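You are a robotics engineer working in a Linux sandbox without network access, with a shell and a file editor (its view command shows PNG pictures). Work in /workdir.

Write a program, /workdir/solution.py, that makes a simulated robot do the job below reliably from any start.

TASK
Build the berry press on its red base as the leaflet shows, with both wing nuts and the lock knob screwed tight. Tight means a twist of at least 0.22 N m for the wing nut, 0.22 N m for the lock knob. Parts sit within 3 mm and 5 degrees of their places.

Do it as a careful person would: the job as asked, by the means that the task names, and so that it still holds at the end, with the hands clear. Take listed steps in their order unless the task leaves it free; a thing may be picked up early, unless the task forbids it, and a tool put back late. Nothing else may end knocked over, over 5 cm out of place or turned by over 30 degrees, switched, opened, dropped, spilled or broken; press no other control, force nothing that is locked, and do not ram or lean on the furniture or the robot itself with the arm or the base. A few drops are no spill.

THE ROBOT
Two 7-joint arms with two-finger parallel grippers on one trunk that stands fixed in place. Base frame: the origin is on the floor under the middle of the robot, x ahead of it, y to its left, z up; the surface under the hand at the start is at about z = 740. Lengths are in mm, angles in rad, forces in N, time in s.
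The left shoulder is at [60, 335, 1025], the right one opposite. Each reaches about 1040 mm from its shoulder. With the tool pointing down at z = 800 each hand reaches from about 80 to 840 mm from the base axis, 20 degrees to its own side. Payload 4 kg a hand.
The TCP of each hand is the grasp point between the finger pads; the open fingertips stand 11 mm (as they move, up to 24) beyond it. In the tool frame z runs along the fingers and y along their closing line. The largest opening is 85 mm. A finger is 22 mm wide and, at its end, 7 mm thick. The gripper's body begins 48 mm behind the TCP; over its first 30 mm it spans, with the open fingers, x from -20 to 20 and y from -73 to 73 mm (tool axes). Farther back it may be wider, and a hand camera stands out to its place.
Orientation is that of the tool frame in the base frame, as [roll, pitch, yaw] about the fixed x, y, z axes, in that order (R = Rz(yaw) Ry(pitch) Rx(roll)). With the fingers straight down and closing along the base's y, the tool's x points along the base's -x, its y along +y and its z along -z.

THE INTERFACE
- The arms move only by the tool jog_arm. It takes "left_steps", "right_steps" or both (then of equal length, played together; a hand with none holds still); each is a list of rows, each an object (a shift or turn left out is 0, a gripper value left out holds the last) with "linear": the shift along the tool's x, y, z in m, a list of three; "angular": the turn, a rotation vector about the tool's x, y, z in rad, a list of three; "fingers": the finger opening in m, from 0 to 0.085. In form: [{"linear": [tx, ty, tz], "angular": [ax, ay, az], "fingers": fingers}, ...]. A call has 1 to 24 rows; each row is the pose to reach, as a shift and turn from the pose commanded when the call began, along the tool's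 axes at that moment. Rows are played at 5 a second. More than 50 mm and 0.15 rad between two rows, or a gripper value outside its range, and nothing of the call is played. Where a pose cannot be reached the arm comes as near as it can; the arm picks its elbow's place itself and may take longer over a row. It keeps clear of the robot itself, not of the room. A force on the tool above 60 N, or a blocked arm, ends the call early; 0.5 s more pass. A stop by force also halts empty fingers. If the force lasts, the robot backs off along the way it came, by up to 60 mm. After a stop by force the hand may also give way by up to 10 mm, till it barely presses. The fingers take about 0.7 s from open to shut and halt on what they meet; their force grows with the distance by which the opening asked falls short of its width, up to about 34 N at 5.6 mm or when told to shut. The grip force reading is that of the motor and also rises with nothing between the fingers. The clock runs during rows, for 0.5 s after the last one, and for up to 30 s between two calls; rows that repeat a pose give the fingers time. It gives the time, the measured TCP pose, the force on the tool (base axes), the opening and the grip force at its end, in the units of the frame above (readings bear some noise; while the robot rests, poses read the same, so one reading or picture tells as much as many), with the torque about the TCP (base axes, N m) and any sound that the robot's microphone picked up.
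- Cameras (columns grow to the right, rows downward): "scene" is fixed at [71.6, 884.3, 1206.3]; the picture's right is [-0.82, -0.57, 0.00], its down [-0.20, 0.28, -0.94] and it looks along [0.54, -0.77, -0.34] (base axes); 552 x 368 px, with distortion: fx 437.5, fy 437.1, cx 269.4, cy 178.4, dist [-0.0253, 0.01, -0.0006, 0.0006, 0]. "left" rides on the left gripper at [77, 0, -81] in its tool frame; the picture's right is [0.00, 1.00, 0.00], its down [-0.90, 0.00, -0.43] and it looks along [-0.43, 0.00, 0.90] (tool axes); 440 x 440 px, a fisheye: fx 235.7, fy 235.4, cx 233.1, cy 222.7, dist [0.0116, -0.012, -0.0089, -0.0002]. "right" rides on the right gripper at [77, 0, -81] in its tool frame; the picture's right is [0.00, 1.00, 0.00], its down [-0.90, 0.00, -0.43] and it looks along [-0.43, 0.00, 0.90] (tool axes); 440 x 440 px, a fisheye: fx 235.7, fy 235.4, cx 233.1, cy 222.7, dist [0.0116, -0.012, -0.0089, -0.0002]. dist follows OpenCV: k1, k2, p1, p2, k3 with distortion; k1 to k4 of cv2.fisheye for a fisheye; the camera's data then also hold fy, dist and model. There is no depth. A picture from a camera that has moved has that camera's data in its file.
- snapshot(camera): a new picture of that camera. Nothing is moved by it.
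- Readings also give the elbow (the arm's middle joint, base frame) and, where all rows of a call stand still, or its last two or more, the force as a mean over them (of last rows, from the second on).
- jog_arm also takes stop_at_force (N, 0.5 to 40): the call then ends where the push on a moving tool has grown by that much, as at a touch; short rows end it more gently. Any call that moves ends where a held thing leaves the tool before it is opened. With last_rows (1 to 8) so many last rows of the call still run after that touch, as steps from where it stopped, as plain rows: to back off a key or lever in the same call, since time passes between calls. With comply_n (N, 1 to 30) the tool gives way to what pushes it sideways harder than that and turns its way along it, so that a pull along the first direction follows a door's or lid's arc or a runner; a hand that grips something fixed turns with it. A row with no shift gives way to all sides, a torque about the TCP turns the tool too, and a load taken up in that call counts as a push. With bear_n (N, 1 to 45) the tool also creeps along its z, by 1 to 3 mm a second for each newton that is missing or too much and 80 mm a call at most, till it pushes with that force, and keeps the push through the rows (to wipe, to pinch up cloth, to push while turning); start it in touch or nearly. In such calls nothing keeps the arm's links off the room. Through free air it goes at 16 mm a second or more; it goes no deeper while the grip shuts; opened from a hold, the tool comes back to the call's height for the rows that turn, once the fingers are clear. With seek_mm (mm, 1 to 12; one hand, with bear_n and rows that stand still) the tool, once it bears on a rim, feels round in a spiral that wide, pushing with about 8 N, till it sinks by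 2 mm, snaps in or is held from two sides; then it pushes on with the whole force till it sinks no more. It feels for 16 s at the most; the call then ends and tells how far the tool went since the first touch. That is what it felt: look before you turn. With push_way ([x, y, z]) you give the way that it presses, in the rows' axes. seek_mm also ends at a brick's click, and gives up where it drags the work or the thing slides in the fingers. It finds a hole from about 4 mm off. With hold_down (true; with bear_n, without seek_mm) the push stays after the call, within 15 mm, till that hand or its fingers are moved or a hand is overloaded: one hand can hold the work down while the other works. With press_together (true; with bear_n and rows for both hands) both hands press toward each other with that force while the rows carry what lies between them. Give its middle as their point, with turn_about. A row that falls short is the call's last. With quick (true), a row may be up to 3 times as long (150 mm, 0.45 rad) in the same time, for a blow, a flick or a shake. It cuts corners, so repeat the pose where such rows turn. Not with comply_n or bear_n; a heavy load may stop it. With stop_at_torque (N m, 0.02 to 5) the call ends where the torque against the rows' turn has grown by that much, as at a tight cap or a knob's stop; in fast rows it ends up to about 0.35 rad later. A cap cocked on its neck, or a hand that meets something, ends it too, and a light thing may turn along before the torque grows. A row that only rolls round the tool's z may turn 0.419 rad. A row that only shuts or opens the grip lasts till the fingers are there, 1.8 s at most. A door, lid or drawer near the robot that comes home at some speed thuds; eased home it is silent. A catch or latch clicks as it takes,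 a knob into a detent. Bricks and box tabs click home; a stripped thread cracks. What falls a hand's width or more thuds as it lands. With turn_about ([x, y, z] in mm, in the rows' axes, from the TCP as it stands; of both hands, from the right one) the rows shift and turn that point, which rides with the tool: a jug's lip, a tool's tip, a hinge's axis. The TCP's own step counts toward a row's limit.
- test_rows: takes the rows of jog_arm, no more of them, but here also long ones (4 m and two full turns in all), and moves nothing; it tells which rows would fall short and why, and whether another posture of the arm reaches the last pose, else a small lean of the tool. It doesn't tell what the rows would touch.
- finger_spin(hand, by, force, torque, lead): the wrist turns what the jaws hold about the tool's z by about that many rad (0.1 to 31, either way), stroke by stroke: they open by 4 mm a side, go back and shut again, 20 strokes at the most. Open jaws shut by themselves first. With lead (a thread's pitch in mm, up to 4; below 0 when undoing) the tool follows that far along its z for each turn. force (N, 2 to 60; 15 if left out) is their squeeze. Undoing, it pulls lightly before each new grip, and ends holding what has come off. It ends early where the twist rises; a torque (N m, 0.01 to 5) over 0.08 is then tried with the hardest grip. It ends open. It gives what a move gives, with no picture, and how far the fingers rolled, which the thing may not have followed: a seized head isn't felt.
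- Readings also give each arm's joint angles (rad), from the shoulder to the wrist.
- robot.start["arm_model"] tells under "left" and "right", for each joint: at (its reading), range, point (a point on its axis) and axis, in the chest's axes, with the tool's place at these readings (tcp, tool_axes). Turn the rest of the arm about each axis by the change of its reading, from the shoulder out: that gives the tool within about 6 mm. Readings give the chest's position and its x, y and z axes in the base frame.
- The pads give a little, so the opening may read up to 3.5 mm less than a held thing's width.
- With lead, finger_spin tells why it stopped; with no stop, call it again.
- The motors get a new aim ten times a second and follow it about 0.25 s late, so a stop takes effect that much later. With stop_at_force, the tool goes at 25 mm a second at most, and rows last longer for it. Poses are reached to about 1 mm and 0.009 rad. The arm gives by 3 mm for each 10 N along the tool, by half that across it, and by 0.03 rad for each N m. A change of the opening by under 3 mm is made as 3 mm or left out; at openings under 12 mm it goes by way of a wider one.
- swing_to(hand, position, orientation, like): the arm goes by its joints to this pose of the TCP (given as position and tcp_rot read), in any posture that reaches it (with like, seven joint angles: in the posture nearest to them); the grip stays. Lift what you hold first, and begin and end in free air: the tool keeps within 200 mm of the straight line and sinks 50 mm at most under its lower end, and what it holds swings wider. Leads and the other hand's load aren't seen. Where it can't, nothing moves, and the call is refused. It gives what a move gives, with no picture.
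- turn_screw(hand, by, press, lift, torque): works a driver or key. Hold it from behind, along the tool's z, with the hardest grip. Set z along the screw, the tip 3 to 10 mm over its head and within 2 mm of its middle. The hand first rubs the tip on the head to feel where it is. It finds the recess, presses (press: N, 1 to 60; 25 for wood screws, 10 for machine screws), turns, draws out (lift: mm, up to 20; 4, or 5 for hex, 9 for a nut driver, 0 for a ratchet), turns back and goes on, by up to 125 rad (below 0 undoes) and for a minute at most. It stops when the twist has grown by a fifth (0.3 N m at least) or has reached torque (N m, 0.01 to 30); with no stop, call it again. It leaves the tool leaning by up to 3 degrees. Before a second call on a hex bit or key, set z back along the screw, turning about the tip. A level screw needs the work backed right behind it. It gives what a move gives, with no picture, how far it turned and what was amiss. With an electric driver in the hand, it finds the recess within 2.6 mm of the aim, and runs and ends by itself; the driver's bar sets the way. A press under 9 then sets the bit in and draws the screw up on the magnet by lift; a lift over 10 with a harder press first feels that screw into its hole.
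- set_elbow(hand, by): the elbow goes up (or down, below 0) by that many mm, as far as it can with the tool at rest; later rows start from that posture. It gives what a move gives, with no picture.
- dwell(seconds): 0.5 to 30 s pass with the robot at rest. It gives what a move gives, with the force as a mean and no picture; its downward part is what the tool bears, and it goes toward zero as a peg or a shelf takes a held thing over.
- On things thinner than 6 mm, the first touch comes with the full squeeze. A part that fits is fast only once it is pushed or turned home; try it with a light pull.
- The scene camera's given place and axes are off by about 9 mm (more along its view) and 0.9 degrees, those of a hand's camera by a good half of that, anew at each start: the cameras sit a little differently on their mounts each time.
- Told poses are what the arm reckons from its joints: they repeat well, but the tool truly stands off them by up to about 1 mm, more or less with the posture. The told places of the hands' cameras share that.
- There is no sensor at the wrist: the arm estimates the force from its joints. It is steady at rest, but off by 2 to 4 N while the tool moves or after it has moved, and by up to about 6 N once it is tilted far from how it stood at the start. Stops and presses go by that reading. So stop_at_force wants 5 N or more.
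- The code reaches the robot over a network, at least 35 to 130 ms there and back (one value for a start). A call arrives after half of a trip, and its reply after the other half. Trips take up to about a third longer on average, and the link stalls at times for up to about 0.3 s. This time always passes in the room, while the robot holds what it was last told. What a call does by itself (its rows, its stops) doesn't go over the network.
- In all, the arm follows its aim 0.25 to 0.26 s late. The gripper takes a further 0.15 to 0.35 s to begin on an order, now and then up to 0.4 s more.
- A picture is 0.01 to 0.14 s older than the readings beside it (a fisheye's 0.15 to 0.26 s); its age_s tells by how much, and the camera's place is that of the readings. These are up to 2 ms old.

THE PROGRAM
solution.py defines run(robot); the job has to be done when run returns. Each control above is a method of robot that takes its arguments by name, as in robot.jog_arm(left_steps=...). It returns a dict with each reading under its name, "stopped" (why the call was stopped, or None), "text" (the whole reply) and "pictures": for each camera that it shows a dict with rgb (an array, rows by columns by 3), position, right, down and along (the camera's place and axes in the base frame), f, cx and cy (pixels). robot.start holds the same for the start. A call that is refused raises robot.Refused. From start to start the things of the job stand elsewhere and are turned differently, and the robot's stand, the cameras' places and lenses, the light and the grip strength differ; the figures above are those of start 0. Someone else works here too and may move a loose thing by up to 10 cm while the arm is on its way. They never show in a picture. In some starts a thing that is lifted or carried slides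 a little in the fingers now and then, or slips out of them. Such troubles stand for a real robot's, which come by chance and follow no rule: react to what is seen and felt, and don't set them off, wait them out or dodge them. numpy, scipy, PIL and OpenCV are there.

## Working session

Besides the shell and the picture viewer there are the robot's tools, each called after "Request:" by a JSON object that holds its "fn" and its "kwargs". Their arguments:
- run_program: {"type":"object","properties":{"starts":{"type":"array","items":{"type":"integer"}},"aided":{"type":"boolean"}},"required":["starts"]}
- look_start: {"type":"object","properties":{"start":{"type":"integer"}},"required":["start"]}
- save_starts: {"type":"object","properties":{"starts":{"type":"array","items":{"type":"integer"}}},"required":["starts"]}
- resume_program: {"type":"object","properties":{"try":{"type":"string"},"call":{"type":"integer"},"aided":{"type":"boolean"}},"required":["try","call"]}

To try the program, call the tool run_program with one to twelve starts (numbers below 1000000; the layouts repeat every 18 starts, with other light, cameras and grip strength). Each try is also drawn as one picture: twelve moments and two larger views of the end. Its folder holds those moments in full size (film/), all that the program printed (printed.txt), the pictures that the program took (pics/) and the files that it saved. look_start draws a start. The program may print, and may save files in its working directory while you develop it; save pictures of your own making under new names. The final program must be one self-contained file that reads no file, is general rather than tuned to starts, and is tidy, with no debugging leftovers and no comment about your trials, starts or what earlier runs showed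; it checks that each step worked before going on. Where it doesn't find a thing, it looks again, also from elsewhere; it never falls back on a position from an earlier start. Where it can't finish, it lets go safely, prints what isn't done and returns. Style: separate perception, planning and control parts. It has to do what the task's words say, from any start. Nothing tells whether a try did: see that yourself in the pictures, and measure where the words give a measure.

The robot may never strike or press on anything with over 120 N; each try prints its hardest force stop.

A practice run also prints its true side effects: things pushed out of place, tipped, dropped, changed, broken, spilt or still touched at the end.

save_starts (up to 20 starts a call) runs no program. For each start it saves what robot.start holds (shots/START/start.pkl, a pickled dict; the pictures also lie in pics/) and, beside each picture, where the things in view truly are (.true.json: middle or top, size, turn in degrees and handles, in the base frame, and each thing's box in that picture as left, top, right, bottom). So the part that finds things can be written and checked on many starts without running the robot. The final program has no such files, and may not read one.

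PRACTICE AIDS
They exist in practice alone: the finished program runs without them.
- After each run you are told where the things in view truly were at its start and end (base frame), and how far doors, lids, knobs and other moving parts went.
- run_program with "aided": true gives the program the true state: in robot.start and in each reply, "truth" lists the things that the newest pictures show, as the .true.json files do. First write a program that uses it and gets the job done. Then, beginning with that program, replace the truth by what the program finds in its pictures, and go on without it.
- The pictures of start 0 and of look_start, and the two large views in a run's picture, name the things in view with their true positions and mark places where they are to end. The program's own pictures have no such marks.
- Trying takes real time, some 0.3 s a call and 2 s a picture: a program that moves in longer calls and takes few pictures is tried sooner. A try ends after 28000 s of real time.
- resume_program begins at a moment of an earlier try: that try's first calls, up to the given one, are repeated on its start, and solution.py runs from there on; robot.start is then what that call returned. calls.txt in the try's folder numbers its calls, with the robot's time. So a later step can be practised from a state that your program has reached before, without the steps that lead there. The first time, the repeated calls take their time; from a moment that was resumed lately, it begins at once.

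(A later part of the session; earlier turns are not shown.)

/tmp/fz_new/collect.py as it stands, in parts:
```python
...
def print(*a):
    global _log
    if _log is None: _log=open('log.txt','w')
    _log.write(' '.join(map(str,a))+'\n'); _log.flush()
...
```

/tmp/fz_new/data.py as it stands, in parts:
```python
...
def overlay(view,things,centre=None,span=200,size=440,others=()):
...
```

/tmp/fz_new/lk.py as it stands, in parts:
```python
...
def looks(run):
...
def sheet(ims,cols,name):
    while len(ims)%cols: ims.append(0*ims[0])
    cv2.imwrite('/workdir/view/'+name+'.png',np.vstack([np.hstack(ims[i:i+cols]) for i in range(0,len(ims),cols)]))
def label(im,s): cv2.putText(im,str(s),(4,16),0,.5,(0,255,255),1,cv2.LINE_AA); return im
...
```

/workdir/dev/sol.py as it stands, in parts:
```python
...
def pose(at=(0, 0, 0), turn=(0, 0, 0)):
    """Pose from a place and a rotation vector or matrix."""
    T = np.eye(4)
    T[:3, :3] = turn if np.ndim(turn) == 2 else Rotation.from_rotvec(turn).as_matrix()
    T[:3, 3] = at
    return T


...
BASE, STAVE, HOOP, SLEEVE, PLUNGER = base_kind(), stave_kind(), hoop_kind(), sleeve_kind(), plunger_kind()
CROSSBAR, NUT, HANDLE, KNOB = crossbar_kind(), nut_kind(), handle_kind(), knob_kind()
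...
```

```bash
cd /workdir; cat src/b_models.py; sed -n 1,330p src/c_perception.py
```

```text
# ======================================================================================
# Models: the parts of the press, the things around it and the gripper (mm)
# ======================================================================================

TABLE_Z = 740.0
TABLE_HALF = np.array([350.0, 609.0])
SLOT_RADIUS, SLOT_TOP, FLOOR = 57.0, 63.0, 40.0
POST_X, POST_SHOULDER, POST_TOP = 106.0, 190.0, 218.0
BAR_HEIGHT = POST_SHOULDER - 16
NUT_ROLL = 0.36  # how far a nut on its side rolls till a wing meets the table
HALF_TURN = pose(turn=Z * np.pi)


class Kind:
    """A sort of thing: its shape, its colour at the `core` points (or on a `cap` that shows while it stands),
    how it can lie on the table (`rests`) or on other things (`leans`), and the poses of itself that
    look the same (`twins`; `round` about z) or much alike (`mistakes`)."""

    def __init__(self, name, shape, tint, core, rests=((0, 0, 0),), leans=(), twins=(), mistakes=(), round=False, cap=None):
        self.name, self.shape, self.tint, self.mistakes, self.round, self.cap = name, shape, tint, mistakes, round, cap
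        self.core = np.reshape(core, (-1, 3)).astype(float)
        self.corners = np.vstack(shape.solids)
        self.low, self.high = self.corners.min(0), self.corners.max(0)
        self.middle = (self.low + self.high) / 2
        self.radius = norm(self.corners - self.middle).max()
        self.skin = np.vstack([self.corners, shape.marks[:, :3], shape.outline(np.array([1e4, 0, 0]))[0]])
        self.twins = [np.eye(4)] + list(twins)
        self.rests = [self.laid(pose(turn=turn)) for turn in rests]
        self.leans = [shifted(self.laid(pose(turn=turn) @ self.rests[0]), Z * up) for turn, up in leans]

    def laid(self, T):
        """The pose T with the thing's middle over the origin and its lowest point at z = 0."""
        middle = carry(T, self.middle)
        return shifted(T, [-middle[0], -middle[1], -carry(T, self.corners)[:, 2].min()])

    def tinted(self, T):
        """The points at which the thing shows its colour in the pose T."""
        if self.tint is None or self.cap is not None and T[2, 2] < 0.5:
            return np.zeros((0, 3))
        return carry(T, self.core if self.cap is None else self.cap)


def lattice(xs, ys, zs):
    return np.stack(np.meshgrid(xs, ys, zs), -1).reshape(-1, 3)


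def along_x(shape, z):
    return shape.moved(pose([0, 0, z], Y * np.pi / 2))


def base_kind():
    tan = np.tan(np.pi / 8)
    side = [[[r, s * r * tan, z] for r, s in ((47.4, -1), (47.4, 1), (67.2, 1), (67.2, -1))] for z in (FLOOR, SLOT_TOP)]
    slot = (Shape([np.vstack(side)]) + lines(side[1][:2]) + lines(side[1][2:])
            + lines(oblong(50.7, 63.2, -18.3, 18.3, SLOT_TOP), 5, True))
    tray = drum(87, 33, FLOOR, sides=24).plain() + tube(82.7, 87, FLOOR, 52) + ring(82.7, 52, 8) + ring(87, 52, 8)
    post = drum(8, 50, POST_SHOULDER, 8) + drum(3.6, POST_SHOULDER, POST_TOP, 3)
    post = post.moved(pose([POST_X, 0, 0])) + box(84, 122, -14, 14, 30, 50).plain()
    leg = Shape([np.vstack([circle(10.5, 0, 8) + 97 * X, oblong(57, 79, -10, 10, 33)])]).moved(pose(turn=Z * np.pi / 4))
    lip = np.array([[-16, -84, 38], [-9, -109, 37], [9, -109, 37], [16, -84, 38]], float)
    spout = Shape([np.vstack([lip, lip - 6 * Z])]) + lines(lip)
    core = np.vstack([circle(65, 60, 8), lattice([-118, -94, 94, 118], [-9, 9], [45]), lattice([-5, 5], [-104, -96], [35])])
    shape = slot.repeated(8) + tray + post.repeated(2) + leg.repeated(4) + spout
    return Kind('base', shape, 'red', core)


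def stave_kind():
    body = [oblong(-6, 6, -18, 18, z) for z in (-53.5, 53.5)]
    ends = [oblong(-4, 4, -16, 16, z) for z in (-57.5, 57.5)]
    shape = Shape([np.vstack(body + ends)]) + lines(ends[0], 5, True) + lines(ends[1], 5, True)
    shape = sum((lines(pair) for pair in zip(*body)), shape + lines(body[0], 7, True) + lines(body[1], 7, True))
    over = pose(turn=X * np.pi)
    leans = [(Y * 0.13, 0), (Y * 0.27, 0), (Y * 0.43, 0), (X * 0.4, 0), (X * 0.9, 0),
             (Y * 0, 12), (Y * 0.15, 12), (Y * 0, 23), (Y * 0, 32)]
    return Kind('stave', shape, 'oak', lattice([0], [-11, 11], np.linspace(-48, 48, 6)),
                rests=[Y * np.pi / 2, X * np.pi / 2, (0, 0, 0)], leans=leans, twins=[HALF_TURN, over, over @ HALF_TURN],
                mistakes=[pose(turn=Z * roll) for roll in (-0.5, 0.5)] + [pose(Z * by) for by in (-14, 14)])


def hoop_kind():
    shape = (tube(54.5, 71.5, 19, 23, 24) + tube(69, 72.3, 0, 19, 24)
             + ring(54.5, 23) + ring(71.5, 23) + ring(72.3, 0, 10))
    return Kind('hoop', shape, 'steel', circle(63, 22, 12), leans=[(Y * 0.12, 0), (Y * 0.3, 0), (Y * 0, 32)], round=True)


def sleeve_kind():
    wall = drum(46.5, 0, 125)
    shape = tube(43, 46.5, 0, 125, 24) + Shape(marks=wall.marks, rounds=wall.rounds) + ring(43, 125) + ring(43, 0)
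    return Kind('sleeve', shape, None, np.vstack([circle(44.7, z, 6) for z in (5, 120)]), rests=[(0, 0, 0), Y * np.pi / 2],
                twins=[pose(Z * 125, X * np.pi)], round=True)


def plunger_kind():
    stem = drum(15.3, 15, 125)
    shape = drum(41.7, 0, 15, sides=24) + Shape(stem.solids, rounds=stem.rounds) + drum(16, 125, 128, 3)
    core = np.vstack([circle(25, 8, 6), lattice([0], [0], [35, 65, 95, 120])])
    return Kind('plunger', shape, 'steel', core, rests=[(0, 0, 0), Y * 1.8], leans=[(Y * 1.57, 0), (Y * 1.3, 0)],
                mistakes=[pose(Z * by) for by in (-36, -24, -12, 12, 24, 36)], round=True, cap=circle(7, 128, 4))


def crossbar_kind():
    holes = ring(4.3, 31, 2).moved(pose([POST_X, 0, 0])).repeated(2)
    spindle = (drum(7, 0, 16) + drum(13, 31, 41, 3) + drum(7, 41, 66) + drum(11, 66, 70, 3)
               + box(-5, 5, -5, 5, 70, 85) + drum(3, 85, 99, 3))
    core = lattice([-90, -65, -40, 40, 65, 90, -117, 117], [-7, 7], [25])
    return Kind('crossbar', box(-121, 121, -15, 15, 16, 31, 7) + holes + spindle, 'red', core,
                rests=[(0, 0, 0), X * np.pi / 2], twins=[HALF_TURN],
                leans=[(X * 0, 10), (X * 0.25, 6), (X * 0.6, 0), (Y * 0.13, 0)],
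                mistakes=[turned(np.eye(4), X * k * np.pi / 4, 23.5 * Z) for k in range(1, 8)])


def nut_kind():
    outline = [(8.6, 3.4), (18.5, 8.1), (21.8, 20.7), (16.8, 24.5), (8.4, 13)]
    faces = [[[x, y, z] for x, z in outline] for y in (-1.7, 1.7)]
    wing = Shape([np.vstack(faces)]) + lines(faces[0], 2.5) + lines(faces[1], 2.5)
    shape = drum(9.2, 0, 13, 2.5, 16) + ring(4.5, 0, 2.5) + ring(4.5, 13, 2.5) + wing.repeated(2)
    core = [[x * s, 0, z] for x, z in ((5, 3), (6, 9), (13, 10), (16, 14), (17, 19)) for s in (-1, 1)]
    on_side = [(pose(turn=X * np.pi / 2) @ pose(turn=Z * roll))[:3, :3] for roll in (0, NUT_ROLL, -NUT_ROLL)]
    return Kind('wing nut', shape, 'brass', core, rests=[*on_side, (0, 0, 0), X * np.pi], twins=[HALF_TURN])


def handle_kind():
    rod = along_x(drum(3.8, 11.5, 50), 9.25)
    arm = Shape(rod.solids, rounds=rod.rounds) + ball(9, [58, 0, 9.25])
    hole = lines(oblong(-5.2, 5.2, -5.2, 5.2, 0), 3, True) + lines(oblong(-5.2, 5.2, -5.2, 5.2, 18.5), 3, True)
    core = np.vstack([lattice([-8, 8], [-8, 8], [12]), lattice([-61, -55, 55, 61], [-3, 3], [9.25])])
    over = pose([0, 0, 18.5], X * np.pi)
    return Kind('handle', box(-11.5, 11.5, -11.5, 11.5, 0, 18.5, 4) + hole + arm.repeated(2), 'black', core,
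                rests=[(0, 0, 0), X * np.pi / 2], leans=[(Y * 0.1, 0), (Y * 0.3, 0), (Y * 0, 32)],
                twins=[HALF_TURN, over, over @ HALF_TURN])


def knob_kind():
    dome = Shape([np.vstack([circle(14.4, 24.1, 12), circle(7, 27.5, 12)])])
    core = np.vstack([circle(10, 20, 6), [[0, 0, 20], [0, 0, 5]]])
    return Kind('lock knob', drum(7.7, 0, 13.8, 3) + drum(14.4, 13.8, 24.1, 3) + dome, 'black', core,
                rests=[(0, 0, 0), X * np.pi, Y * 1.12], round=True)


def rack_kind():
    socket = box(-12.5, 12.5, -24.4, 24.4, 9.6, 31.6).plain()
    socket += lines(oblong(-12.5, 12.5, -24.4, 24.4, 31.6), 9, True) + lines(oblong(-7.3, 7.3, -19.3, 19.3, 31.6), 9, True)
    sockets = (socket.moved(pose(at)) for at in lattice([-63, -21, 21, 63], [-34, 34], [0]))
    return Kind('rack', sum(sockets, box(-81.5, 81.5, -62, 62, 0, 9.6, 12)), None,
                lattice([-70, 0, 70], [-50, 0, 50], [5]), twins=[HALF_TURN])


def rest_kind():
    shape = box(-81, 81, -24, 24, 0, 5) + box(59, 81, -24, 24, 5, 25).repeated(2)
    return Kind('rest', shape, None, lattice([-70, -25, 25, 70], [-18, 18], [3]), twins=[HALF_TURN])


def leaflet_kind():
    sheet = pose([0, 0, 19], Y * 0.59)
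    edges = lines([[0, -210, 150], [0, -210, 0], [0, 210, 0], [0, 210, 150]], 15).moved(sheet)
    stand = np.vstack([oblong(0, 170, -210, 210, 0), carry(sheet, lattice([0], [-210, 210], [0, 297]))])
    return Kind('leaflet', Shape([stand]) + edges, 'steel', carry(sheet, lattice([0], [-200, -105, 0, 105, 200], [8, 95])))


def table_kind():
    x, y = TABLE_HALF
    strips = lines([[-x, 560, 0], [x, 560, 0]], 15).repeated(2)
    return Kind('table', box(-x, x, -y, y, -30, 0).plain() + lines(oblong(-x, x, -y, y, 0), 15, True) + strips, None, [0, 0, -9])


BASE, STAVE, HOOP, SLEEVE, PLUNGER = base_kind(), stave_kind(), hoop_kind(), sleeve_kind(), plunger_kind()
CROSSBAR, NUT, HANDLE, KNOB = crossbar_kind(), nut_kind(), handle_kind(), knob_kind()
RACK, REST, LEAFLET, TABLE = rack_kind(), rest_kind(), leaflet_kind(), table_kind()
FRAME = Kind('frame', BASE.shape + CROSSBAR.shape.moved(pose(Z * BAR_HEIGHT)), 'red', BASE.core)
STOCK = {BASE: 1, HOOP: 1, CROSSBAR: 1, SLEEVE: 1, PLUNGER: 1, RACK: 1, HANDLE: 1, KNOB: 1, NUT: 2, STAVE: 8, REST: 1}


def fingertip(width):
    """How far the fingertips stand beyond the TCP at this opening."""
    return np.sqrt(57.5 ** 2 - (37 - (85.4 - width) / 2) ** 2) - 33


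def finger_links(width):
    """One finger's links as (y, z) end points with their half widths in x."""
    y, tip = width / 2, fingertip(width)
    elbow = np.interp(width, [0, 36, 56, 85], [55, 60, 62, 62]), np.interp(width, [0, 36, 56, 85], [-62, -72, -77, -87])
    return [((y + 13, tip - 42), (y + 26, tip - 50), 14), ((y + 26, tip - 52), elbow, 14),
            ((13, -77), (y + 7.5, tip - 44.5), 19.5), (elbow, (31, -84), 14)]


@functools.lru_cache(maxsize=None)
def gripper_shape(width):
    """The part of the gripper that can hide things from a camera, in the tool frame."""
    y, tip = width / 2, fingertip(width)
    solids = [lattice([-11, 11], [y, y + 7], [tip - 37.5, tip]), lattice([-8, 8], [y + 6, y + 13.5], [tip - 45, tip - 6])]
    for a, b, half in finger_links(width):
        solids.append(np.array([[x, end[0] + dy, end[1] + dz] for x in (-half, half) for end in (a, b)
                                for dy, dz, _ in circle(6.5, 0, 6)]))
    palm = np.vstack([oblong(-15, 15, -23, 23, -48), oblong(-22, 22, -42, 42, -80), oblong(-38, 38, -42, 42, -105)])
    return Shape(solids).repeated(2) + Shape([palm]) + drum(45, -330, -105).plain()


# ======================================================================================
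# Perception: cameras, edge fits of the models, and the search for things on the table
# ======================================================================================

CAMERA = pose([77, 0, -81], np.array([[0, -0.90266, -0.43035], [1, 0, 0], [0, -0.43035, 0.90266]]))
TABLE_COLOUR = np.array([180.0, 150.0, 110.0])
TO_CHANNELS = np.array([[1, 1, 1], [3, -3, 0], [0, 3, -3]], np.float32).T / 3
# Outline of the open gripper as its own camera sees it: ends of straight pieces, tool frame.
GRIPPER_OUTLINE = np.reshape([
    8.98, -48.67, 9.74, 8.61, -44.75, 9.78, 3.08, -43.3, 12.18, -9.84, -43.47, 12.43,
    -13.01, -43.48, 6.42, -12.99, -43.43, -23.51, 9.33, -44.89, 3.1, 9.29, -44.91, -0.3,
    5.07, -57.07, -3.06, 5.46, -56.9, -22.69, 5.55, -66.94, -32.54, 5.6, -62.05, -30.77,
    10.42, -74.77, -42.83, 10.76, -72.39, -58.59, 10.6, -71.14, -34.5, 10.65, -69.44, -34.16,
    15.65, -39.83, -55.76, 15.79, -31.72, -65.22, -13.4, -62.26, -44.49, -13.51, -59.91, -63.26,
    6.24, -22.41, -53.11, 6.42, -20.51, -51.61, 6.26, -19.08, -50.66, 6.1, -16.32, -49.43,
    8.55, -13.67, -48.18, 8.63, -7.7, -48.24, 8.64, -4.81, -49.1, 8.74, -0.34, -50.33], (-1, 2, 3))
OUTLINE_BIAS = pose([0.85, 0, 0], Y * -0.0015)


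def told_pose(picture):
    u, _, vt = np.linalg.svd(np.column_stack([picture['right'], picture['down'], picture['along']]))
    return pose(picture['position'], u @ vt)


def tint_of(name, channels):
    """How well (0..1) colours, given as brightness, red - green and green - blue, suit a tint."""
    light = channels[..., 0]
    red, yellow = channels[..., 1] / (light + 12), channels[..., 2] / (light + 12)
    if name == 'red':
        return ramp(red - 1.5 * yellow, 0.0, 0.3)
    if name == 'oak':
        return ramp(red, 0.08, 0.16) * ramp(yellow - 0.4 * red, 0, 0.05) * ramp(yellow - red, 0.3, 0.2)
    if name == 'brass':
        return ramp(yellow, 0.42, 0.6)
    if name == 'black':
        return ramp(light, 115, 80) * ramp(np.maximum(red, yellow), 0.2, 0.1)
    return ramp(light, 60, 90) * ramp(np.maximum(red, yellow), 0.21, 0.13)


class View:
    """A picture with its camera's pose and the grippers that may stand in the way."""

    def __init__(self, picture, camera, grippers=()):
        self.camera, self.eye, self.grippers = camera, camera[:3, 3], grippers
        self.focal = np.array([picture['f'], picture['fy']])
        self.centre = np.array([picture['cx'], picture['cy']])
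        self.dist, self.fisheye = np.array(picture['dist'], float), picture['model'] == 'fisheye'
        self.rgb = picture['rgb']
        self.gain, self.margin = np.ones(3), 0.0

    def wary(self, margin):
        """The same view, but blind close beside things in front, whose outlines are easily taken for those behind."""
        view = copy.copy(self)
        view.margin = margin
        return view

    @property
    def channels(self):
        return cv2.transform(self.rgb.astype(np.float32), (TO_CHANNELS.T * self.gain).astype(np.float32))

    def project(self, points):
        p = (points - self.eye) @ self.camera[:3, :3]
        k = self.dist
        if self.fisheye:
            off = np.hypot(p[..., 0], p[..., 1]) + 1e-9
            angle = np.arctan2(off, p[..., 2])
            a2 = np.minimum(angle, 1.2) ** 2
            scale = angle * (1 + a2 * (k[0] + a2 * (k[1] + a2 * (k[2] + a2 * k[3])))) / off
        else:
            depth = np.maximum(p[..., 2], 1e-3)
            r2 = np.minimum((p[..., 0] ** 2 + p[..., 1] ** 2) / depth ** 2, 2)
            scale = (1 + r2 * (k[0] + r2 * k[1])) / depth
        return p[..., :2] * scale[..., None] * self.focal + self.centre

    def in_frame(self, pixels):
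        u, v = pixels[..., 0], pixels[..., 1]
        inside = (u > 3) & (v > 3) & (u < self.rgb.shape[1] - 4) & (v < self.rgb.shape[0] - 4)
        return inside & (np.hypot(u - self.centre[0], v - self.centre[1]) < 236) if self.fisheye else inside

    def sees(self, points, others=()):
        """Which points are in the picture and hidden by no gripper and none of the other things."""
        seen = self.in_frame(self.project(points))
        for width, T in self.grippers:
            if seen.any():
                back = inverse(T)
                seen[seen] = ~gripper_shape(width).hides(carry(back, points[seen]), carry(back, self.eye), -0.7)
        for other, aside in itertools.product(others, {-self.margin, self.margin}):
            seen[seen] = ~other.hides(points[seen], self.eye + aside * self.camera[:3, 0])
        return seen

    @staticmethod
    def sample(image, pixels, how=cv2.INTER_LINEAR):
        flat = pixels.astype(np.float32).reshape(len(pixels), -1, 2)
        return cv2.remap(image, flat, None, how).reshape(pixels.shape[:-1] + image.shape[2:])

    def colours(self, pixels, how=cv2.INTER_LINEAR):
        return (self.sample(self.rgb, pixels, how) * self.gain).astype(np.float32) @ TO_CHANNELS

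    def balance(self, table):
        """Scale the colours so that the bare table top looks the same in every picture."""
        top = carry(table, lattice(np.arange(-330, 331, 15), np.arange(-540, 541, 15), [0]))
        top = top[norm(top - self.eye) < 600]
        top = top[self.sees(top)]
        if len(top) > 30:
            rgb = self.sample(self.rgb, self.project(top)).astype(float) + 1
            warm = rgb[(rgb[:, 0] > 1.15 * rgb[:, 2]) & (rgb[:, 1] > 0.7 * rgb[:, 0])]
            if len(warm) > 20:
                self.gain = TABLE_COLOUR / np.median(warm[warm[:, 1] >= np.percentile(warm[:, 1], 30)], axis=0)

    def edges_near(self, points, tangents, reach):
        """Edges across the given lines: the lines' normals, and offsets (px) and weights of edges."""
        pixels = self.project(points)
        along = unit(self.project(points + 0.05 * tangents) - pixels)
        normal = along[:, ::-1] * [1, -1]
        steps = np.arange(-reach - 1.5, reach + 1.51, 0.5)
        spots = pixels[:, None, None] + normal[:, None, None] * steps[:, None, None] \
            + along[:, None, None] * np.array([-1.2, 0, 1.2])[:, None]
        profile = self.colours(spots, cv2.INTER_CUBIC).mean(2)
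        slope = norm(profile[:, 3:] - profile[:, :-3]) / np.sqrt((profile[:, 3:, 0] + profile[:, :-3, 0] + 30) / 110)
        before, here, after = slope[:, :-2], slope[:, 1:-1], slope[:, 2:]
        peak = (here >= before) & (here > after)
        offset = steps[2:-3] + 0.25 + 0.25 * peak * (before - after) / np.minimum(before - 2 * here + after, -1e-6)
        return normal, offset, peak * here ** 2 / (here ** 2 + 64)

    def slopes(self, points, normal):
        """How far (px) each point moves along its normal for each mm that it is shifted."""
        pixels = self.project(points)
        return np.column_stack([((self.project(points + 0.01 * axis) - pixels) * normal).sum(1) for axis in (X, Y, Z)]) * 100


def settle_on_edges(jacobian, offsets, weights, width, prior, pull):
    """The step that lays lines on the edges near them, and the certainty of that step."""
    step = np.zeros(len(prior))
    for _ in range(6):
        near = weights * np.exp(-0.5 * ((offsets - (jacobian @ step)[:, None]) / width) ** 2)
        found = near.sum(1)
        target = (near * offsets).sum(1) / (found + 1e-9)
        weighted = jacobian.T * (found / (found + 0.15) / width ** 2)
        certainty = weighted @ jacobian + prior
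        step = np.linalg.solve(certainty, weighted @ target + prior @ pull)
    return step, certainty


def calibrate_mount(pictures):
    """The camera's pose on its hand, from the outline of the open gripper in its pictures."""
    grey = np.sort([p['rgb'].mean(2, dtype=np.float32) for p in pictures], axis=0)[len(pictures) // 2:].mean(0)
    picture = dict(pictures[0], rgb=np.dstack([grey] * 3))
    pieces = np.vstack([GRIPPER_OUTLINE, GRIPPER_OUTLINE * [1, -1, 1]])
    run = pieces[:, 1] - pieces[:, 0]
    points = np.vstack([pieces[:, 0] + share * run for share in (0.1, 0.5, 0.9)])
    tangents = np.tile(unit(run), (3, 1))

    def view(error):
        return View(picture, CAMERA @ pose(error[:3], error[3:] / 300))

    error, random = np.zeros(6), np.random.RandomState(0)
    normal = view(error).edges_near(points, tangents, 1)[0]
    slope = np.dstack([cv2.Sobel(cv2.GaussianBlur(grey, (0, 0), 1.3), cv2.CV_32F, *d) for d in ((1, 0), (0, 1))])
    for spread in (1, 0.4, 0.15):
        tries = error + random.randn(1200, 6) * [5, 5, 5, 3, 3, 3] * spread
        found = View.sample(slope, np.array([view(e).project(points) for e in tries]))
        error = tries[np.sqrt(abs((found * normal).sum(2))).sum(1).argmax()]
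    for width in (2, 1.5, 1, 0.7, 0.6):
        pixels = view(error).project(points)
        normal, offsets, weights = view(error).edges_near(points, tangents, np.ceil(3 * width))
        weights[(pixels[:, 1] > 434) | (norm(pixels - view(error).centre) > 244)] = 0
        jacobian = np.column_stack([((view(error + 1e-3 * e).project(points) - pixels) * normal).sum(1) * 1e3
                                    for e in np.eye(6)])
        error = error + settle_on_edges(jacobian, offsets, weights, width, np.eye(6) / 25, -error)[0]
    return view(error).camera @ OUTLINE_BIAS


def camera_pose(picture, tool, mount):
    """The camera's pose; both told orientations are rounded, so their mean is used."""
    return pose(tool[:3, 3], blend(tool, told_pose(picture) @ inverse(CAMERA), 0.5)[:3, :3]) @ mount


class Thing:
    """A thing of some kind at a pose, with the evidence for it."""

    def __init__(self, kind, T):
        self.kind, self.pose = kind, T
        self.support = self.colour = self.shown = 0.0
        self.views = []

    @property
    def middle(self):
        return carry(self.pose, self.kind.middle)

    @property
    def score(self):
        return self.support * (0.3 + 0.7 * self.colour) * min(1, 0.6 + self.shown)

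    def hides(self, points, eye):
        hidden = np.zeros(len(points), bool)
        ray = points - eye
        share = np.clip(ray @ (self.middle - eye) / (ray ** 2).sum(1), 0, 1)
        near = norm(eye + share[:, None] * ray - self.middle) < self.kind.radius
        if near.any():
            back = inverse(self.pose)
            hidden[near] = self.kind.shape.hides(carry(back, points[near]), carry(back, eye))
        return hidden

    def gap(self, points, radii=0.0, cap=1.0):
        """Free room between balls and the thing, at most `cap`."""
        gaps = np.full(len(points), float(cap))
        radii = np.broadcast_to(radii, len(points))
        away = points - self.middle
        near = np.nonzero(np.einsum('ij,ij->i', away, away) < (self.kind.radius + radii + cap) ** 2)[0]
        if len(near):
            gaps[near] = self.kind.shape.gap(carry(inverse(self.pose), points[near]), radii[near], cap)
        return gaps

    def lines_in(self, view, others):
        """The thing's lines that the view shows, in the thing's frame."""
        eye = carry(inverse(self.pose), view.eye)
        points, tangents = self.kind.shape.outline(eye)
        keep = (norm(np.cross(tangents, unit(points - eye))) > 0.25) & ~self.kind.shape.hides(points, eye)
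        whole = keep.sum()
        keep[keep] = view.sees(carry(self.pose, points[keep]), others)
        return points[keep], tangents[keep], keep.sum() / max(whole, 1)

    def fit(self, views, spread, others=(), widths=(2.5, 1.5, 1, 0.7), axes=np.eye(3)):
        """Lay the model on the edges in the views. `spread`: how far the pose may be off,
        in mm along and rad about the axes."""
        first, middle = self.pose, self.middle
        both = np.kron(np.eye(2), axes)
        prior = both @ np.diag(1 / np.square(spread)) @ both.T
        for turn, width in enumerate(widths):
            if turn in (0, len(widths) - 2):
                shown = [(view, *self.lines_in(view, others)[:2]) for view in views]
            rows = []
            for view, points, tangents in shown:
                if len(points) > 2:
                    points = carry(self.pose, points)
                    normal, *edges = view.edges_near(points, tangents @ self.pose[:3, :3].T, np.ceil(3 * width))
                    slopes = view.slopes(points, normal)
                    rows.append((np.hstack([slopes, np.cross(points - self.middle, slopes)]), *edges))
            if not rows:
                break
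            pull = np.r_[middle - self.middle, turn_between(self.pose, first)]
            step, certainty = settle_on_edges(*(np.vstack(part) for part in zip(*rows)), width, prior, pull)
            self.pose = shifted(turned(self.pose, step[3:], self.middle), step[:3])
            self.doubt = np.sqrt(np.diag(np.linalg.inv(certainty)))
        return self.judge(views, others)

    def judge(self, views, others=()):
        """Measure how much of the model lies on edges, and how well the colour suits."""
        support, colour, self.shown, tinted = [], [], 0.0, self.kind.tinted(self.pose)
        for view in views:
            points, tangents, share = self.lines_in(view, others)
            if len(points) < 3:
                continue
            self.shown += share / len(views)
            _, offsets, weights = view.edges_near(carry(self.pose, points), tangents @ self.pose[:3, :3].T, 2)
            support.append((weights * np.exp(-0.5 * (offsets / 0.8) ** 2)).max(1))
            spots = tinted[view.sees(tinted, others)]
            if len(spots):
                colour.append(tint_of(self.kind.tint, view.colours(view.project(spots))))
        self.support = np.concatenate(support).mean() if support else 0.0
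        self.colour = np.concatenate(colour).mean() if colour else float(len(tinted) == 0)
        return self


class Flat:
    """A view cast on the table top, in cells of a window: colours, edge directions, their weight,
    and the height up to which known things cover each cell."""

    def __init__(self, view, window, cell, low, high, table, known):
        self.eye, self.low, self.cell = carry(inverse(window), view.eye) / cell, low, cell
        x, y = np.meshgrid(np.arange(low[0], high[0]), np.arange(low[1], high[1]))
        points = carry(window, np.dstack([x, y, 0 * x]) * cell)
        blurred = cv2.GaussianBlur(view.channels, (0, 0), max(0.4 * view.focal[0] / self.eye[2], 0.4))
        self.colours = view.sample(blurred, view.project(points))
        coarse = points[::4, ::4]
        seen = view.sees(coarse.reshape(-1, 3)).reshape(coarse.shape[:2])
        seen = ndimage.binary_erosion(seen).repeat(4, 0).repeat(4, 1)[:len(x), :len(x.T)]
        self.weight = (seen * (self.eye[2] * cell / norm(points - view.eye)) ** 3).astype(np.float32)
        dx, dy = (cv2.Sobel(self.colours, cv2.CV_32F, *d, scale=1 / 8) for d in ((1, 0), (0, 1)))
        xx, yy, xy = (dx * dx).sum(2), (dy * dy).sum(2), (dx * dy).sum(2)
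        on_table = (abs(carry(inverse(table.pose), points)[..., :2]) < TABLE_HALF).all(2)
        strength = (0.4 + 0.6 * on_table.astype(np.float32)) / (xx + yy + 0.15 * (self.colours[..., 0] + 15))
        self.cover = np.zeros(x.shape, np.float32)
        solids = []
        for thing in [table, *known]:
            T = inverse(window) @ thing.pose
            spots, tangents, _ = thing.lines_in(view, ())
            cv2.polylines(strength, self.cast(carry(T, spots[:, None] + tangents[:, None] * [[-5], [5]])), False, 0, 2)
            solids += [carry(T, solid) for solid in thing.kind.shape.solids]
        for solid in sorted(solids, key=lambda solid: solid[:, 2].max()):
            cv2.fillConvexPoly(self.cover, cv2.convexHull(self.cast(solid)), solid[:, 2].max())
        self.edges = np.dstack([(xx - yy) * strength, 2 * xy * strength])

    def cast(self, points):
        points = points / self.cell
        scale = self.eye[2] / np.maximum(self.eye[2] - points[..., 2:], 0.2 * self.eye[2])
        return np.round(self.eye[:2] + (points[..., :2] - self.eye[:2]) * scale - self.low).astype(np.int32)

    def tint(self, name):
        """How well each cell suits a tint; oak is told by being deeper in colour than the wood around it."""
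        suits = tint_of(name, self.colours)
        if name == 'oak':
            depth = (self.colours[..., 1] + self.colours[..., 2]) / (self.colours[..., 0] + 12)
            around = cv2.blur(np.dstack([depth * suits, suits]) * self.weight[..., None], (int(90 / self.cell),) * 2)
            suits = suits * ramp(depth - around[..., 0] / (around[..., 1] + 1e-6), -0.01, 0.06)
        return suits[..., None]

    def lifted(self, image, height, size):
        """The weighted image, and its weight, as it lies on a level plane at this height."""
        weight = (self.weight * (self.cover < height + 4))[..., None]
        scale = self.eye[2] / max(self.eye[2] - height / self.cell, 1)
        origin = self.eye[:2] - (size // 2 + self.eye[:2]) * scale - self.low
        return cv2.warpAffine(np.dstack([image * weight, weight]), np.c_[np.eye(2) * scale, origin], tuple(size),
                              flags=cv2.INTER_LINEAR | cv2.WARP_INVERSE_MAP)


class Evidence:
    """Edges and colours from several views, laid together on level planes over a window."""

    def __init__(self, views, window, half, cell, table, known=(), border=130):
        self.window, self.cell = window, cell
        self.reach, self.border = np.round(np.array(half) / cell).astype(int), int(border / cell)
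        self.flats, self.layers = [], {}
        edge = self.reach + self.border
        for view in views:
            eye = carry(inverse(window), view.eye) / cell
            low = np.maximum(np.minimum(-edge, -1.5 * edge - 0.5 * eye[:2]), eye[:2] - 2 * eye[2])
            high = np.minimum(np.maximum(edge, 1.5 * edge - 0.5 * eye[:2]), eye[:2] + 2 * eye[2])
```

```bash
cd /workdir; sed -n 330,660p src/c_perception.py
```

```text
            high = np.minimum(np.maximum(edge, 1.5 * edge - 0.5 * eye[:2]), eye[:2] + 2 * eye[2])
            if (high - low).min() > 10:
                self.flats.append(Flat(view, window, cell, low, high, table, known))

    def gather(self, images, height):
        """The mean of the views' images at a height over the table, and how well that is seen."""
        size = 2 * (self.reach + self.border) + 1
        total = sum(flat.lifted(image, height, size) for flat, image in zip(self.flats, images))
        return cv2.split(total / (total[..., -1:] + 0.1))

    def edges(self, height):
        height = 3 * round(height / 3)
        if height not in self.layers:
            self.layers[height] = self.gather([flat.edges for flat in self.flats], height)
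        return self.layers[height]

    def add(self, total, layer, offset, share):
        x, y = round(offset[0] / self.cell) + self.border, round(offset[1] / self.cell) + self.border
        cv2.scaleAdd(layer[y:y + total.shape[0], x:x + total.shape[1]], share, total, total)

    def search(self, kind, rests, count):
        """The best guesses for a thing of this kind that lies in one of the given ways."""
        if not self.flats:
            return []
        tints = kind.tint and [flat.tint(kind.tint) - 0.4 for flat in self.flats]
        tint_at = functools.lru_cache(None)(lambda height: self.gather(tints, height)[0])
        guesses = []
        for rest in rests:
            points, angles = top_lines(kind, rest)
            tinted = kind.tinted(rest)
            best = np.full(tuple(2 * self.reach[::-1] + 1), -1, np.float32)
            best_yaw = np.zeros_like(best)
            for yaw in yaws_of(kind, rest, 1.6 * self.cell):
                spin, score = pose(turn=Z * yaw), np.zeros_like(best)
                for k, (point, angle) in enumerate(zip(carry(spin, points).tolist(), angles + 2 * yaw)):
                    cos, sin, shown = self.edges(point[2])
                    self.add(score, cos, point, np.cos(angle) / len(points))
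                    self.add(score, sin, point, np.sin(angle) / len(points))
                    if k % 3 == 0:
                        self.add(score, shown, point, -0.6 / len(points))
                for point in carry(spin, tinted).tolist():
                    self.add(score, tint_at(6 * round(point[2] / 6 + 0.4)), point, 0.6 / len(tinted))
                best_yaw[score > best] = yaw
                np.maximum(best, score, best)
            rows, columns = np.nonzero(best == cv2.dilate(best, np.ones((int(16 / self.cell) | 1,) * 2)))
            for rank, k in enumerate(np.argsort(-best[rows, columns])[:count]):
                at = (np.array([columns[k], rows[k]]) - self.reach) * self.cell
                T = self.window @ pose([*at, 0], Z * best_yaw[rows[k], columns[k]]) @ rest
                guesses.append((best[rows[k], columns[k]] + 0.2 * (rank == 0 and any(rest is r for r in kind.rests)), T))
        return [T for _, T in sorted(guesses, key=lambda guess: -guess[0])]


def top_lines(kind, rest, most=56):
    """Level lines of a lying thing that show from above: points and doubled angles of their normals."""
    shape = kind.shape.moved(rest)
    points, tangents = shape.outline(np.array([1.0, 2.0, 3000.0]))
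    shown = np.mean([~shape.hides(points, eye) for eye in circle(150, 400, 6, 0.3)], axis=0)
    keep = np.nonzero((shown > 0.7) & (abs(tangents[:, 2]) < 0.6))[0]
    keep = np.random.RandomState(0).permutation(keep)[:most]
    return points[keep], 2 * np.arctan2(tangents[keep, 1], tangents[keep, 0]) + np.pi


def yaws_of(kind, rest, step):
    """The turns on the table that look different, `step` mm apart at the thing's far end."""
    if kind.round and abs(rest[2, 2]) > 0.99:
        return [0.0]
    twice = any(np.allclose(HALF_TURN @ rest, rest @ twin, atol=0.1) for twin in kind.twins)
    span = np.pi if twice else 2 * np.pi
    far = min(norm(carry(rest, kind.corners)[:, :2]).max(), 90)
    return np.linspace(0, span, int(span * far / step) + 1, endpoint=False)


LEVEL = np.array([5, 5, 0.3, 0.005, 0.005, 0.1])
FLAT = np.array([5, 5, 0.002, 1e-5, 1e-5, 0.1])
LOOSE = np.array([5, 5, 6, 0.2, 0.2, 0.1])
CLOSE_WIDTHS = (4, 2.5, 1.5, 1, 0.7)


def nearest_views(views, point, most=5):
    """The nearest views that have the point in their frame."""
    views = [view for view in views if view.in_frame(view.project(point))]
    return sorted(views, key=lambda view: norm(view.eye - point))[:most]


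def clashes(thing, others):
    """Whether the thing would stand inside the table or one of the others."""
    skin = carry(thing.pose, thing.kind.skin)
    if skin[:, 2].min() < TABLE_Z - 5:
        return True
    for other in others:
        if norm(other.middle - thing.middle) < other.kind.radius + thing.kind.radius:
            deep = -7 if other.kind in (REST, LEAFLET) and thing.score > 0.52 else -3
            inner = (other.gap(np.vstack([skin, carry(thing.pose, thing.kind.core)])) < deep).sum()
            inner += (thing.gap(carry(other.pose, np.vstack([other.kind.skin, other.kind.core]))) < deep).sum()
            if inner > 3 or norm(other.middle - thing.middle) < 10 and other.kind is thing.kind:
                return True
    return False


def best_fit(kind, T, views, others, widths=(2.5, 1.5, 1, 0.7)):
    """Fit a guess, level as it is unless it clearly fits better when let loose."""
    thing = Thing(kind, T)
    views = nearest_views(views, thing.middle)
    thing.fit(views, LEVEL, others, widths)
    if kind.leans and len(views) > 1 and thing.score > 0.2:
        loose = Thing(kind, T).fit(views, LOOSE, others, widths[:1] + widths)
        if loose.score > thing.score + 0.02:
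            thing = loose
    if kind is BASE and thing.score > 0.3:
        turns = [Thing(kind, thing.pose @ pose(turn=Z * k * np.pi / 4)).judge(views, others) for k in range(8)]
        thing = max(turns, key=lambda t: t.score).fit(views, LEVEL, others, widths[1:])
    thing.views = views
    return thing


def reconsider(thing, others):
    """Try a doubtful fit in the poses that it is easily mistaken for; a small thing in all the ways it can lie."""
    kind, views = thing.kind, thing.views
    guesses = [(thing.pose @ mistake, LOOSE) for mistake in kind.mistakes]
    guesses += [(pose([*thing.middle[:2], TABLE_Z], Z * yaw) @ rest, LEVEL)
                for rest in kind.rests if kind.radius < 30 for yaw in yaws_of(kind, rest, 14)]
    for T, spread in guesses if 0.2 < thing.score < 0.56 and len(views) > 1 else ():
        other = Thing(kind, T).fit(views, spread, others, CLOSE_WIDTHS)
        if other.score > max(thing.score + 0.02, 0.4 * (spread is LEVEL)) and not clashes(other, others):
            other.views, thing = views, other
    return thing


def shake(thing, others, rounds):
    """Try to better a doubtful fit from disturbed poses."""
    random = np.random.RandomState(1)
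    for _ in range(rounds):
        T = shifted(turned(thing.pose, random.randn(3) * 0.12, thing.middle), random.randn(3) * 4)
        other = Thing(thing.kind, T).fit(thing.views, LOOSE, others)
        if other.score > thing.score + 0.005 and not clashes(other, others):
            other.views, thing = thing.views, other
    return thing


def plausible(kind, T, table, others):
    """Whether a guess has its weight over the table and is not for the most part inside another thing."""
    core = carry(T, kind.core)
    on_table = (abs(carry(inverse(table.pose), core.mean(0))[:2]) < TABLE_HALF).all()
    return on_table and not any((other.gap(core) < 0).mean() > 0.3 for other in others)


def least_score(thing):
    """The score from which a fit is believed. It is higher where no colour backs it, and for staves,
    for which wood grain and wooden holders are easily taken."""
    return 0.42 if thing.kind is STAVE or not len(thing.kind.tinted(thing.pose)) else 0.3


def find_things(views, window, half, cell, wanted, table, known):
    """Search a window of the table for so many things of each kind as `wanted` says."""
    found = []
    for least, leaning in ((0.56, False), (0.52, True), (0, True)):
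        missing = {kind: count - sum(t.kind is kind for t in found) for kind, count in wanted.items()}
        if not any(missing.values()):
            break
        evidence = Evidence(views, window, half, cell, table, known + found)
        fits = []
        for kind, count in missing.items():
            if count:
                guesses = evidence.search(kind, kind.rests + leaning * kind.leans, count + 3)
                guesses = [T for T in guesses if plausible(kind, T, table, known + found)]
                tried = [best_fit(kind, T, views, known + found) for T in guesses[:count + 1 + len(kind.rests) + 9 * leaning]]
                tried.sort(key=lambda t: -t.score)
                fits += [reconsider(t, known + found) if leaning and k < count + 2 else t for k, t in enumerate(tried)]
        for thing in sorted(fits, key=lambda t: -t.score):
            if missing[thing.kind] and thing.shown > 0.1 and plausible(thing.kind, thing.pose, table, known + found):
                if leaning and thing.kind.leans and 0.35 < thing.score < 0.62 and len(thing.views) > 1:
                    thing = shake(thing, known + found, 6)
                if thing.score > max(least, least_score(thing)) and not clashes(thing, known + found):
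                    found.append(thing)
                    missing[thing.kind] -= 1
    return found


def find_leaflet(views, table):
    evidence = Evidence(views, table.pose, TABLE_HALF - [100, 250], 5.0, table, border=270)
    fits = [Thing(LEAFLET, T).fit(views, LEVEL * [4, 4, 9, 4, 4, 1], widths=(6, 4, 3, 2, 1))
            for T in evidence.search(LEAFLET, LEAFLET.rests, 5)]
    return max(fits, key=lambda thing: thing.score)


def find_rest(bar, views, table, others):
    """The crossbar's rest, where the bar lies on it and hides most of it."""
    views = nearest_views(views, bar.middle)
    evidence = Evidence(views, pose([*bar.middle[:2], TABLE_Z]), (60, 60), 2.0, table, others)
    fits = [best_fit(REST, T, views, others) for T in evidence.search(REST, REST.rests, 8)]
    return sorted(fits, key=lambda thing: thing.score)[-1:]


def guess_table(pictures):
    """The table's rough pose, from where the pictures show light wood and the red strips at its ends."""
    cell = 8.0
    x, y = np.meshgrid(np.arange(-500, 1500, cell), np.arange(-1500, 1500, cell))
    plane = np.dstack([x, y, 0 * x + TABLE_Z])
    votes = 0
    for picture in pictures:
        view = View(picture, told_pose(picture))
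        hue, depth, light = cv2.split(cv2.cvtColor(cv2.GaussianBlur(view.rgb, (0, 0), 0.8), cv2.COLOR_RGB2HSV))
        warm = (hue > 11) & (hue < 28) & (depth > 43) & (light > 40)
        masks = np.dstack([warm & (light > 0.72 * np.percentile(light[warm], 92)),
                           ((hue < 7) | (hue > 167)) & (depth > 63), light > 0]) & (light > 45)[..., None]
        if view.fisheye:
            masks[290:] = False
        ahead = (plane - view.eye) @ view.camera[:3, 2:3] > 0
        votes = votes + view.sample(masks.astype(np.float32), view.project(plane)) * ahead
    wood, red, seen = cv2.split(votes)
    wood, red = (2 * wood - seen + red) / np.maximum(seen, 1), red / np.maximum(seen, 1)
    around = np.dstack(np.meshgrid(*[np.arange(-800, 801, cell)] * 2))

    def best_place(yaw):
        deep, wide = abs(around @ heading(yaw)[:2]), abs(around @ heading(yaw + np.pi / 2)[:2])
        top = (deep < 350) & (wide < 600)
        strips = top & (wide > 555)
        expected = 1.0 * (top & ~strips) - 0.7 * ((deep < 290) & (wide < 495)) - ((deep < 410) & (wide < 660) & ~top)
        score = sum(cv2.filter2D(image, -1, kernel.astype(np.float32), borderType=cv2.BORDER_CONSTANT)
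                    for image, kernel in ((wood, expected), (red, 4 * strips)))
        return score.max(), yaw, plane.reshape(-1, 3)[score.argmax()].tolist()

    yaw = max(map(best_place, np.radians(np.arange(-88, 90, 4))))[1]
    _, yaw, at = max(map(best_place, yaw + np.radians(np.arange(-3, 3.1, 0.5))))
    return Thing(TABLE, pose(at, Z * yaw))


def level_poses(thing):
    """The poses in which a thing can rest on the bare table where it is, and how far off each is (mm)."""
    kind = thing.kind
    for rest, twin in itertools.product(kind.rests, kind.twins):
        up = thing.pose[:3, :3] @ (rest @ twin)[2, :3]
        T = turned(thing.pose, unit(np.cross(up, Z)) * np.arccos(np.clip(up[2], -1, 1)), thing.middle)
        T = shifted(T, Z * (TABLE_Z - carry(T, kind.corners)[:, 2].min()))
        if abs(T[2, :3] @ (rest @ twin)[2, :3]) > 0.99:
            yield T, norm(carry(T, kind.corners) - carry(thing.pose, kind.corners)).max()


def laid_level(thing):
    return min(level_poses(thing), key=lambda pair: pair[1])


def settle(thing, others):
    """Lay a thing level, unless it shows clearly that it leans on something."""
    T, off = laid_level(thing)
    if off < 2.5 or not thing.kind.leans:
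        thing.pose = T if thing.kind is not LEAFLET else thing.pose
    elif off < 12 and thing.views:
        level = Thing(thing.kind, T).fit(thing.views, FLAT, others)
        propped = any(other.gap(carry(thing.pose, thing.kind.skin), 0, 3).min() < 3 for other in others)
        if level.score > thing.judge(thing.views, others).score - (0.01 if propped else 0.08) and not clashes(level, others):
            thing.pose = laid_level(level)[0]


def refit(thing, views, others):
    """A fresh fit of a thing in closer views; it keeps its tilt and height if it lies level, unless it has clearly rolled."""
    fresh = Thing(thing.kind, thing.pose).fit(views, FLAT, others, CLOSE_WIDTHS)
    rolled = [Thing(NUT, T).fit(views, FLAT, others, CLOSE_WIDTHS) for T, off in level_poses(thing) if thing.kind is NUT and 3 < off < 20]
    fresh = max([fit for fit in rolled if fit.support > fresh.support + 0.03] or [fresh], key=lambda fit: fit.support)
    fresh.views = views + thing.views[:3]
    if laid_level(thing)[1] > 0.5:
        both = Thing(thing.kind, thing.pose).fit(fresh.views, LOOSE, others, CLOSE_WIDTHS).judge(views, others)
        if both.score > fresh.score - 0.03:
            both.views, fresh = fresh.views, both
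    return fresh


def fit_standing(kind, T, views, others):
    """Fit a part of the press that was last known at T, but may have been nudged along the table."""
    best = Thing(kind, T).fit(views, [2, 2, 0.6, 0.002, 0.002, 0.01], others, CLOSE_WIDTHS[1:])
    if best.support < 0.5 and best.shown > 0.12:
        fits = [Thing(kind, shifted(T, by)).fit(views, LEVEL, others, CLOSE_WIDTHS) for by in (*circle(6, 0, 4), *circle(14, 0, 8))]
        best = max([fit for fit in fits if fit.support > max(best.support + 0.12, 0.5)] or [best], key=lambda fit: fit.support)
    return best


def most_likely(kind, T, views, others, steady, loose, guesses, axes=np.eye(3), pinch=None):
    """Fit a thing that ought to be at T, give or take `steady`. Another pose has to fit clearly better,
    the more so the farther it takes the thing from where it is pinched."""
    views = [view.wary(6) for view in views]
    best = Thing(kind, T).fit(views, steady, others, CLOSE_WIDTHS[2:], axes)
    needed = best.support + 0.08
    for guess in [T, *guesses]:
        if best.support < 0.72:
            other = Thing(kind, guess).fit(views, loose, others, CLOSE_WIDTHS, axes)
            slid = 0 if pinch is None else norm(carry(other.pose @ inverse(T), pinch) - pinch)
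            merit = other.support - 0.012 * max(slid - 5, 0)
            if merit > needed and other.shown > 0.3:
                best, needed = other, merit + 0.02
    best.views = views
    return best


def fit_in_hand(kind, T, tool, pinch, view, others, doubt):
    """Fit a held thing that was last known at T; it may have slid, or swung about the pinched spot, far if nothing nearer fits.
    The knob's tilt does not show from above, and its weight has no lever."""
    steady = doubt * np.array([1, 0.6, 1, 0.008, 0.008, 0.008])
    loose = np.array([3, 0.6, 3, 0.03, 0.1, 0.03]) * np.repeat([1, {KNOB: 0.05, NUT: 3}.get(kind, 1)], 3)
    for swings in ([0],) if kind is KNOB else ([0, 0.15, -0.15, 0.35, -0.35, 0.6, -0.6], [0, *np.linspace(-1.7, 1.7, 28)]):
        guesses = [shifted(turned(T, swing * tool[:3, 1], pinch), -Z * slide) for swing in swings for slide in (0, 6)]
        thing = most_likely(kind, T, [view], others, steady, loose, guesses[1:], tool[:3, :3], pinch)
        if thing.support > (0.65 if kind is CROSSBAR else 0.47):
            break
    return thing


def fit_on_seat(kind, T, views, others):
    """Fit a part that ought to sit at T, but may have stuck higher up, aslant or beside its seat."""
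    middle, spin = carry(T, kind.middle), 0.25 if kind is NUT else 0.02
    guesses = [shifted(T, Z * up) for up in (4, 8, 13, 19)]
    guesses += [shifted(turned(T, 0.12 * axis, middle), Z * 0.1 * kind.radius) for axis in (T[:3, 0], -T[:3, 0], T[:3, 1], -T[:3, 1])]
    guesses += [shifted(T, T[:3, 0] * out + Z * up) for out in (-16, -9, 9, 16) for up in (6, 15) if kind is STAVE]
    guesses += [T @ pose(turn=Z * k * np.pi / 8) for k in range(1, 8) if kind is NUT]
    return most_likely(kind, T, views, others, [1, 1, 0.8, 0.008, 0.008, spin], [3, 3, 4, 0.08, 0.08, spin + 0.1], guesses)


def fit_on_thread(kind, T, sink, views, others):
    """Fit a nut or knob that was put on at T, however far it has been screwed down since."""
    guesses = [shifted(T, -Z * sink * share) @ pose(turn=Z * k * np.pi / 8) for k in range(1 if kind.round else 8) for share in (0, 0.5, 1)]
    fits = [Thing(kind, guess).fit(views, [1, 1, 2, 0.008, 0.008, 0.2], others, CLOSE_WIDTHS[1:]) for guess in guesses]
    return max(fits, key=lambda fit: fit.score)


def misfit(kind, T, wanted):
    """How far a part at T is from its seat, as a share of what counts as seated. The seat holds it
    sideways once it is down, so its height tells most."""
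    turn = turn_between(wanted, T) * [1, 1, not (kind.round or kind is NUT)]
    return max(norm((carry(T, kind.middle) - carry(wanted, kind.middle)) / [5.5, 5.5, 2.8]), norm(turn) / 0.07)
```

```bash
cd /workdir/dev; cat > r13.py <<'E'
from lk import *
cv2.setNumThreads(1)
Ls=[L for L in looks('024_start4018') if L['call'] in (1000,1010,1032,1054,1213,1245)]
ims=[]
for L in Ls:
    v=L['view']; bar=[t for t in L['things'] if t.kind is CROSSBAR][0]
    print(L['call'],bar.pose[:3,3],[t for t in L['things'] if t.kind is BASE][0].pose[:3,3])
    ims.append(label(overlay(v,[bar]),L['call']))
sheet(ims,3,'a')
E
grep -n "def overlay" -A12 data.py; python3 r13.py
```

```text
24:def overlay(view,things,centre=None,span=200,size=440,others=()):
25-    import sol,cv2
26-    if centre is None: M=np.eye(3)[:2]*size/440
27-    else:
28-        c=view.project(np.array(centre,float)); k=size/(span*235/np.linalg.norm(view.eye-centre)); M=np.array([[k,0,size/2-k*c[0]],[0,k,size/2-k*c[1]]])
29-    im=cv2.warpAffine(np.clip(view.rgb*view.gain,0,255).astype(np.uint8)[...,::-1],M,(size,size),flags=cv2.INTER_CUBIC)
30-    for i,t in enumerate(things):
31-        P,_,_=t.lines_in(view,others)
32-        if len(P):
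33-            for p in view.project(sol.carry(t.pose,P))@M[:,:2].T+M[:,2]: cv2.circle(im,tuple(int(a*16) for a in p),14,[(0,255,0),(255,0,0),(255,0,255),(255,255,0)][i%4],-1,cv2.LINE_AA,4)
34-    return im
35-def world(s):
36-    import sol
1000 [ 669.58 -105.77  914.  ] [ 669.58 -105.77  740.  ]
1010 [ 669.28 -109.64  914.  ] [ 669.28 -109.64  740.  ]
1032 [ 669.26 -110.61  914.  ] [ 669.26 -110.61  740.  ]
1054 [ 669.07 -111.83  914.  ] [ 669.07 -111.83  740.01]
1213 [ 669.07 -111.83  914.  ] [ 669.03 -112.34  740.37]
1245 [ 669.01 -115.6   914.  ] [ 668.97 -116.11  740.41]
```

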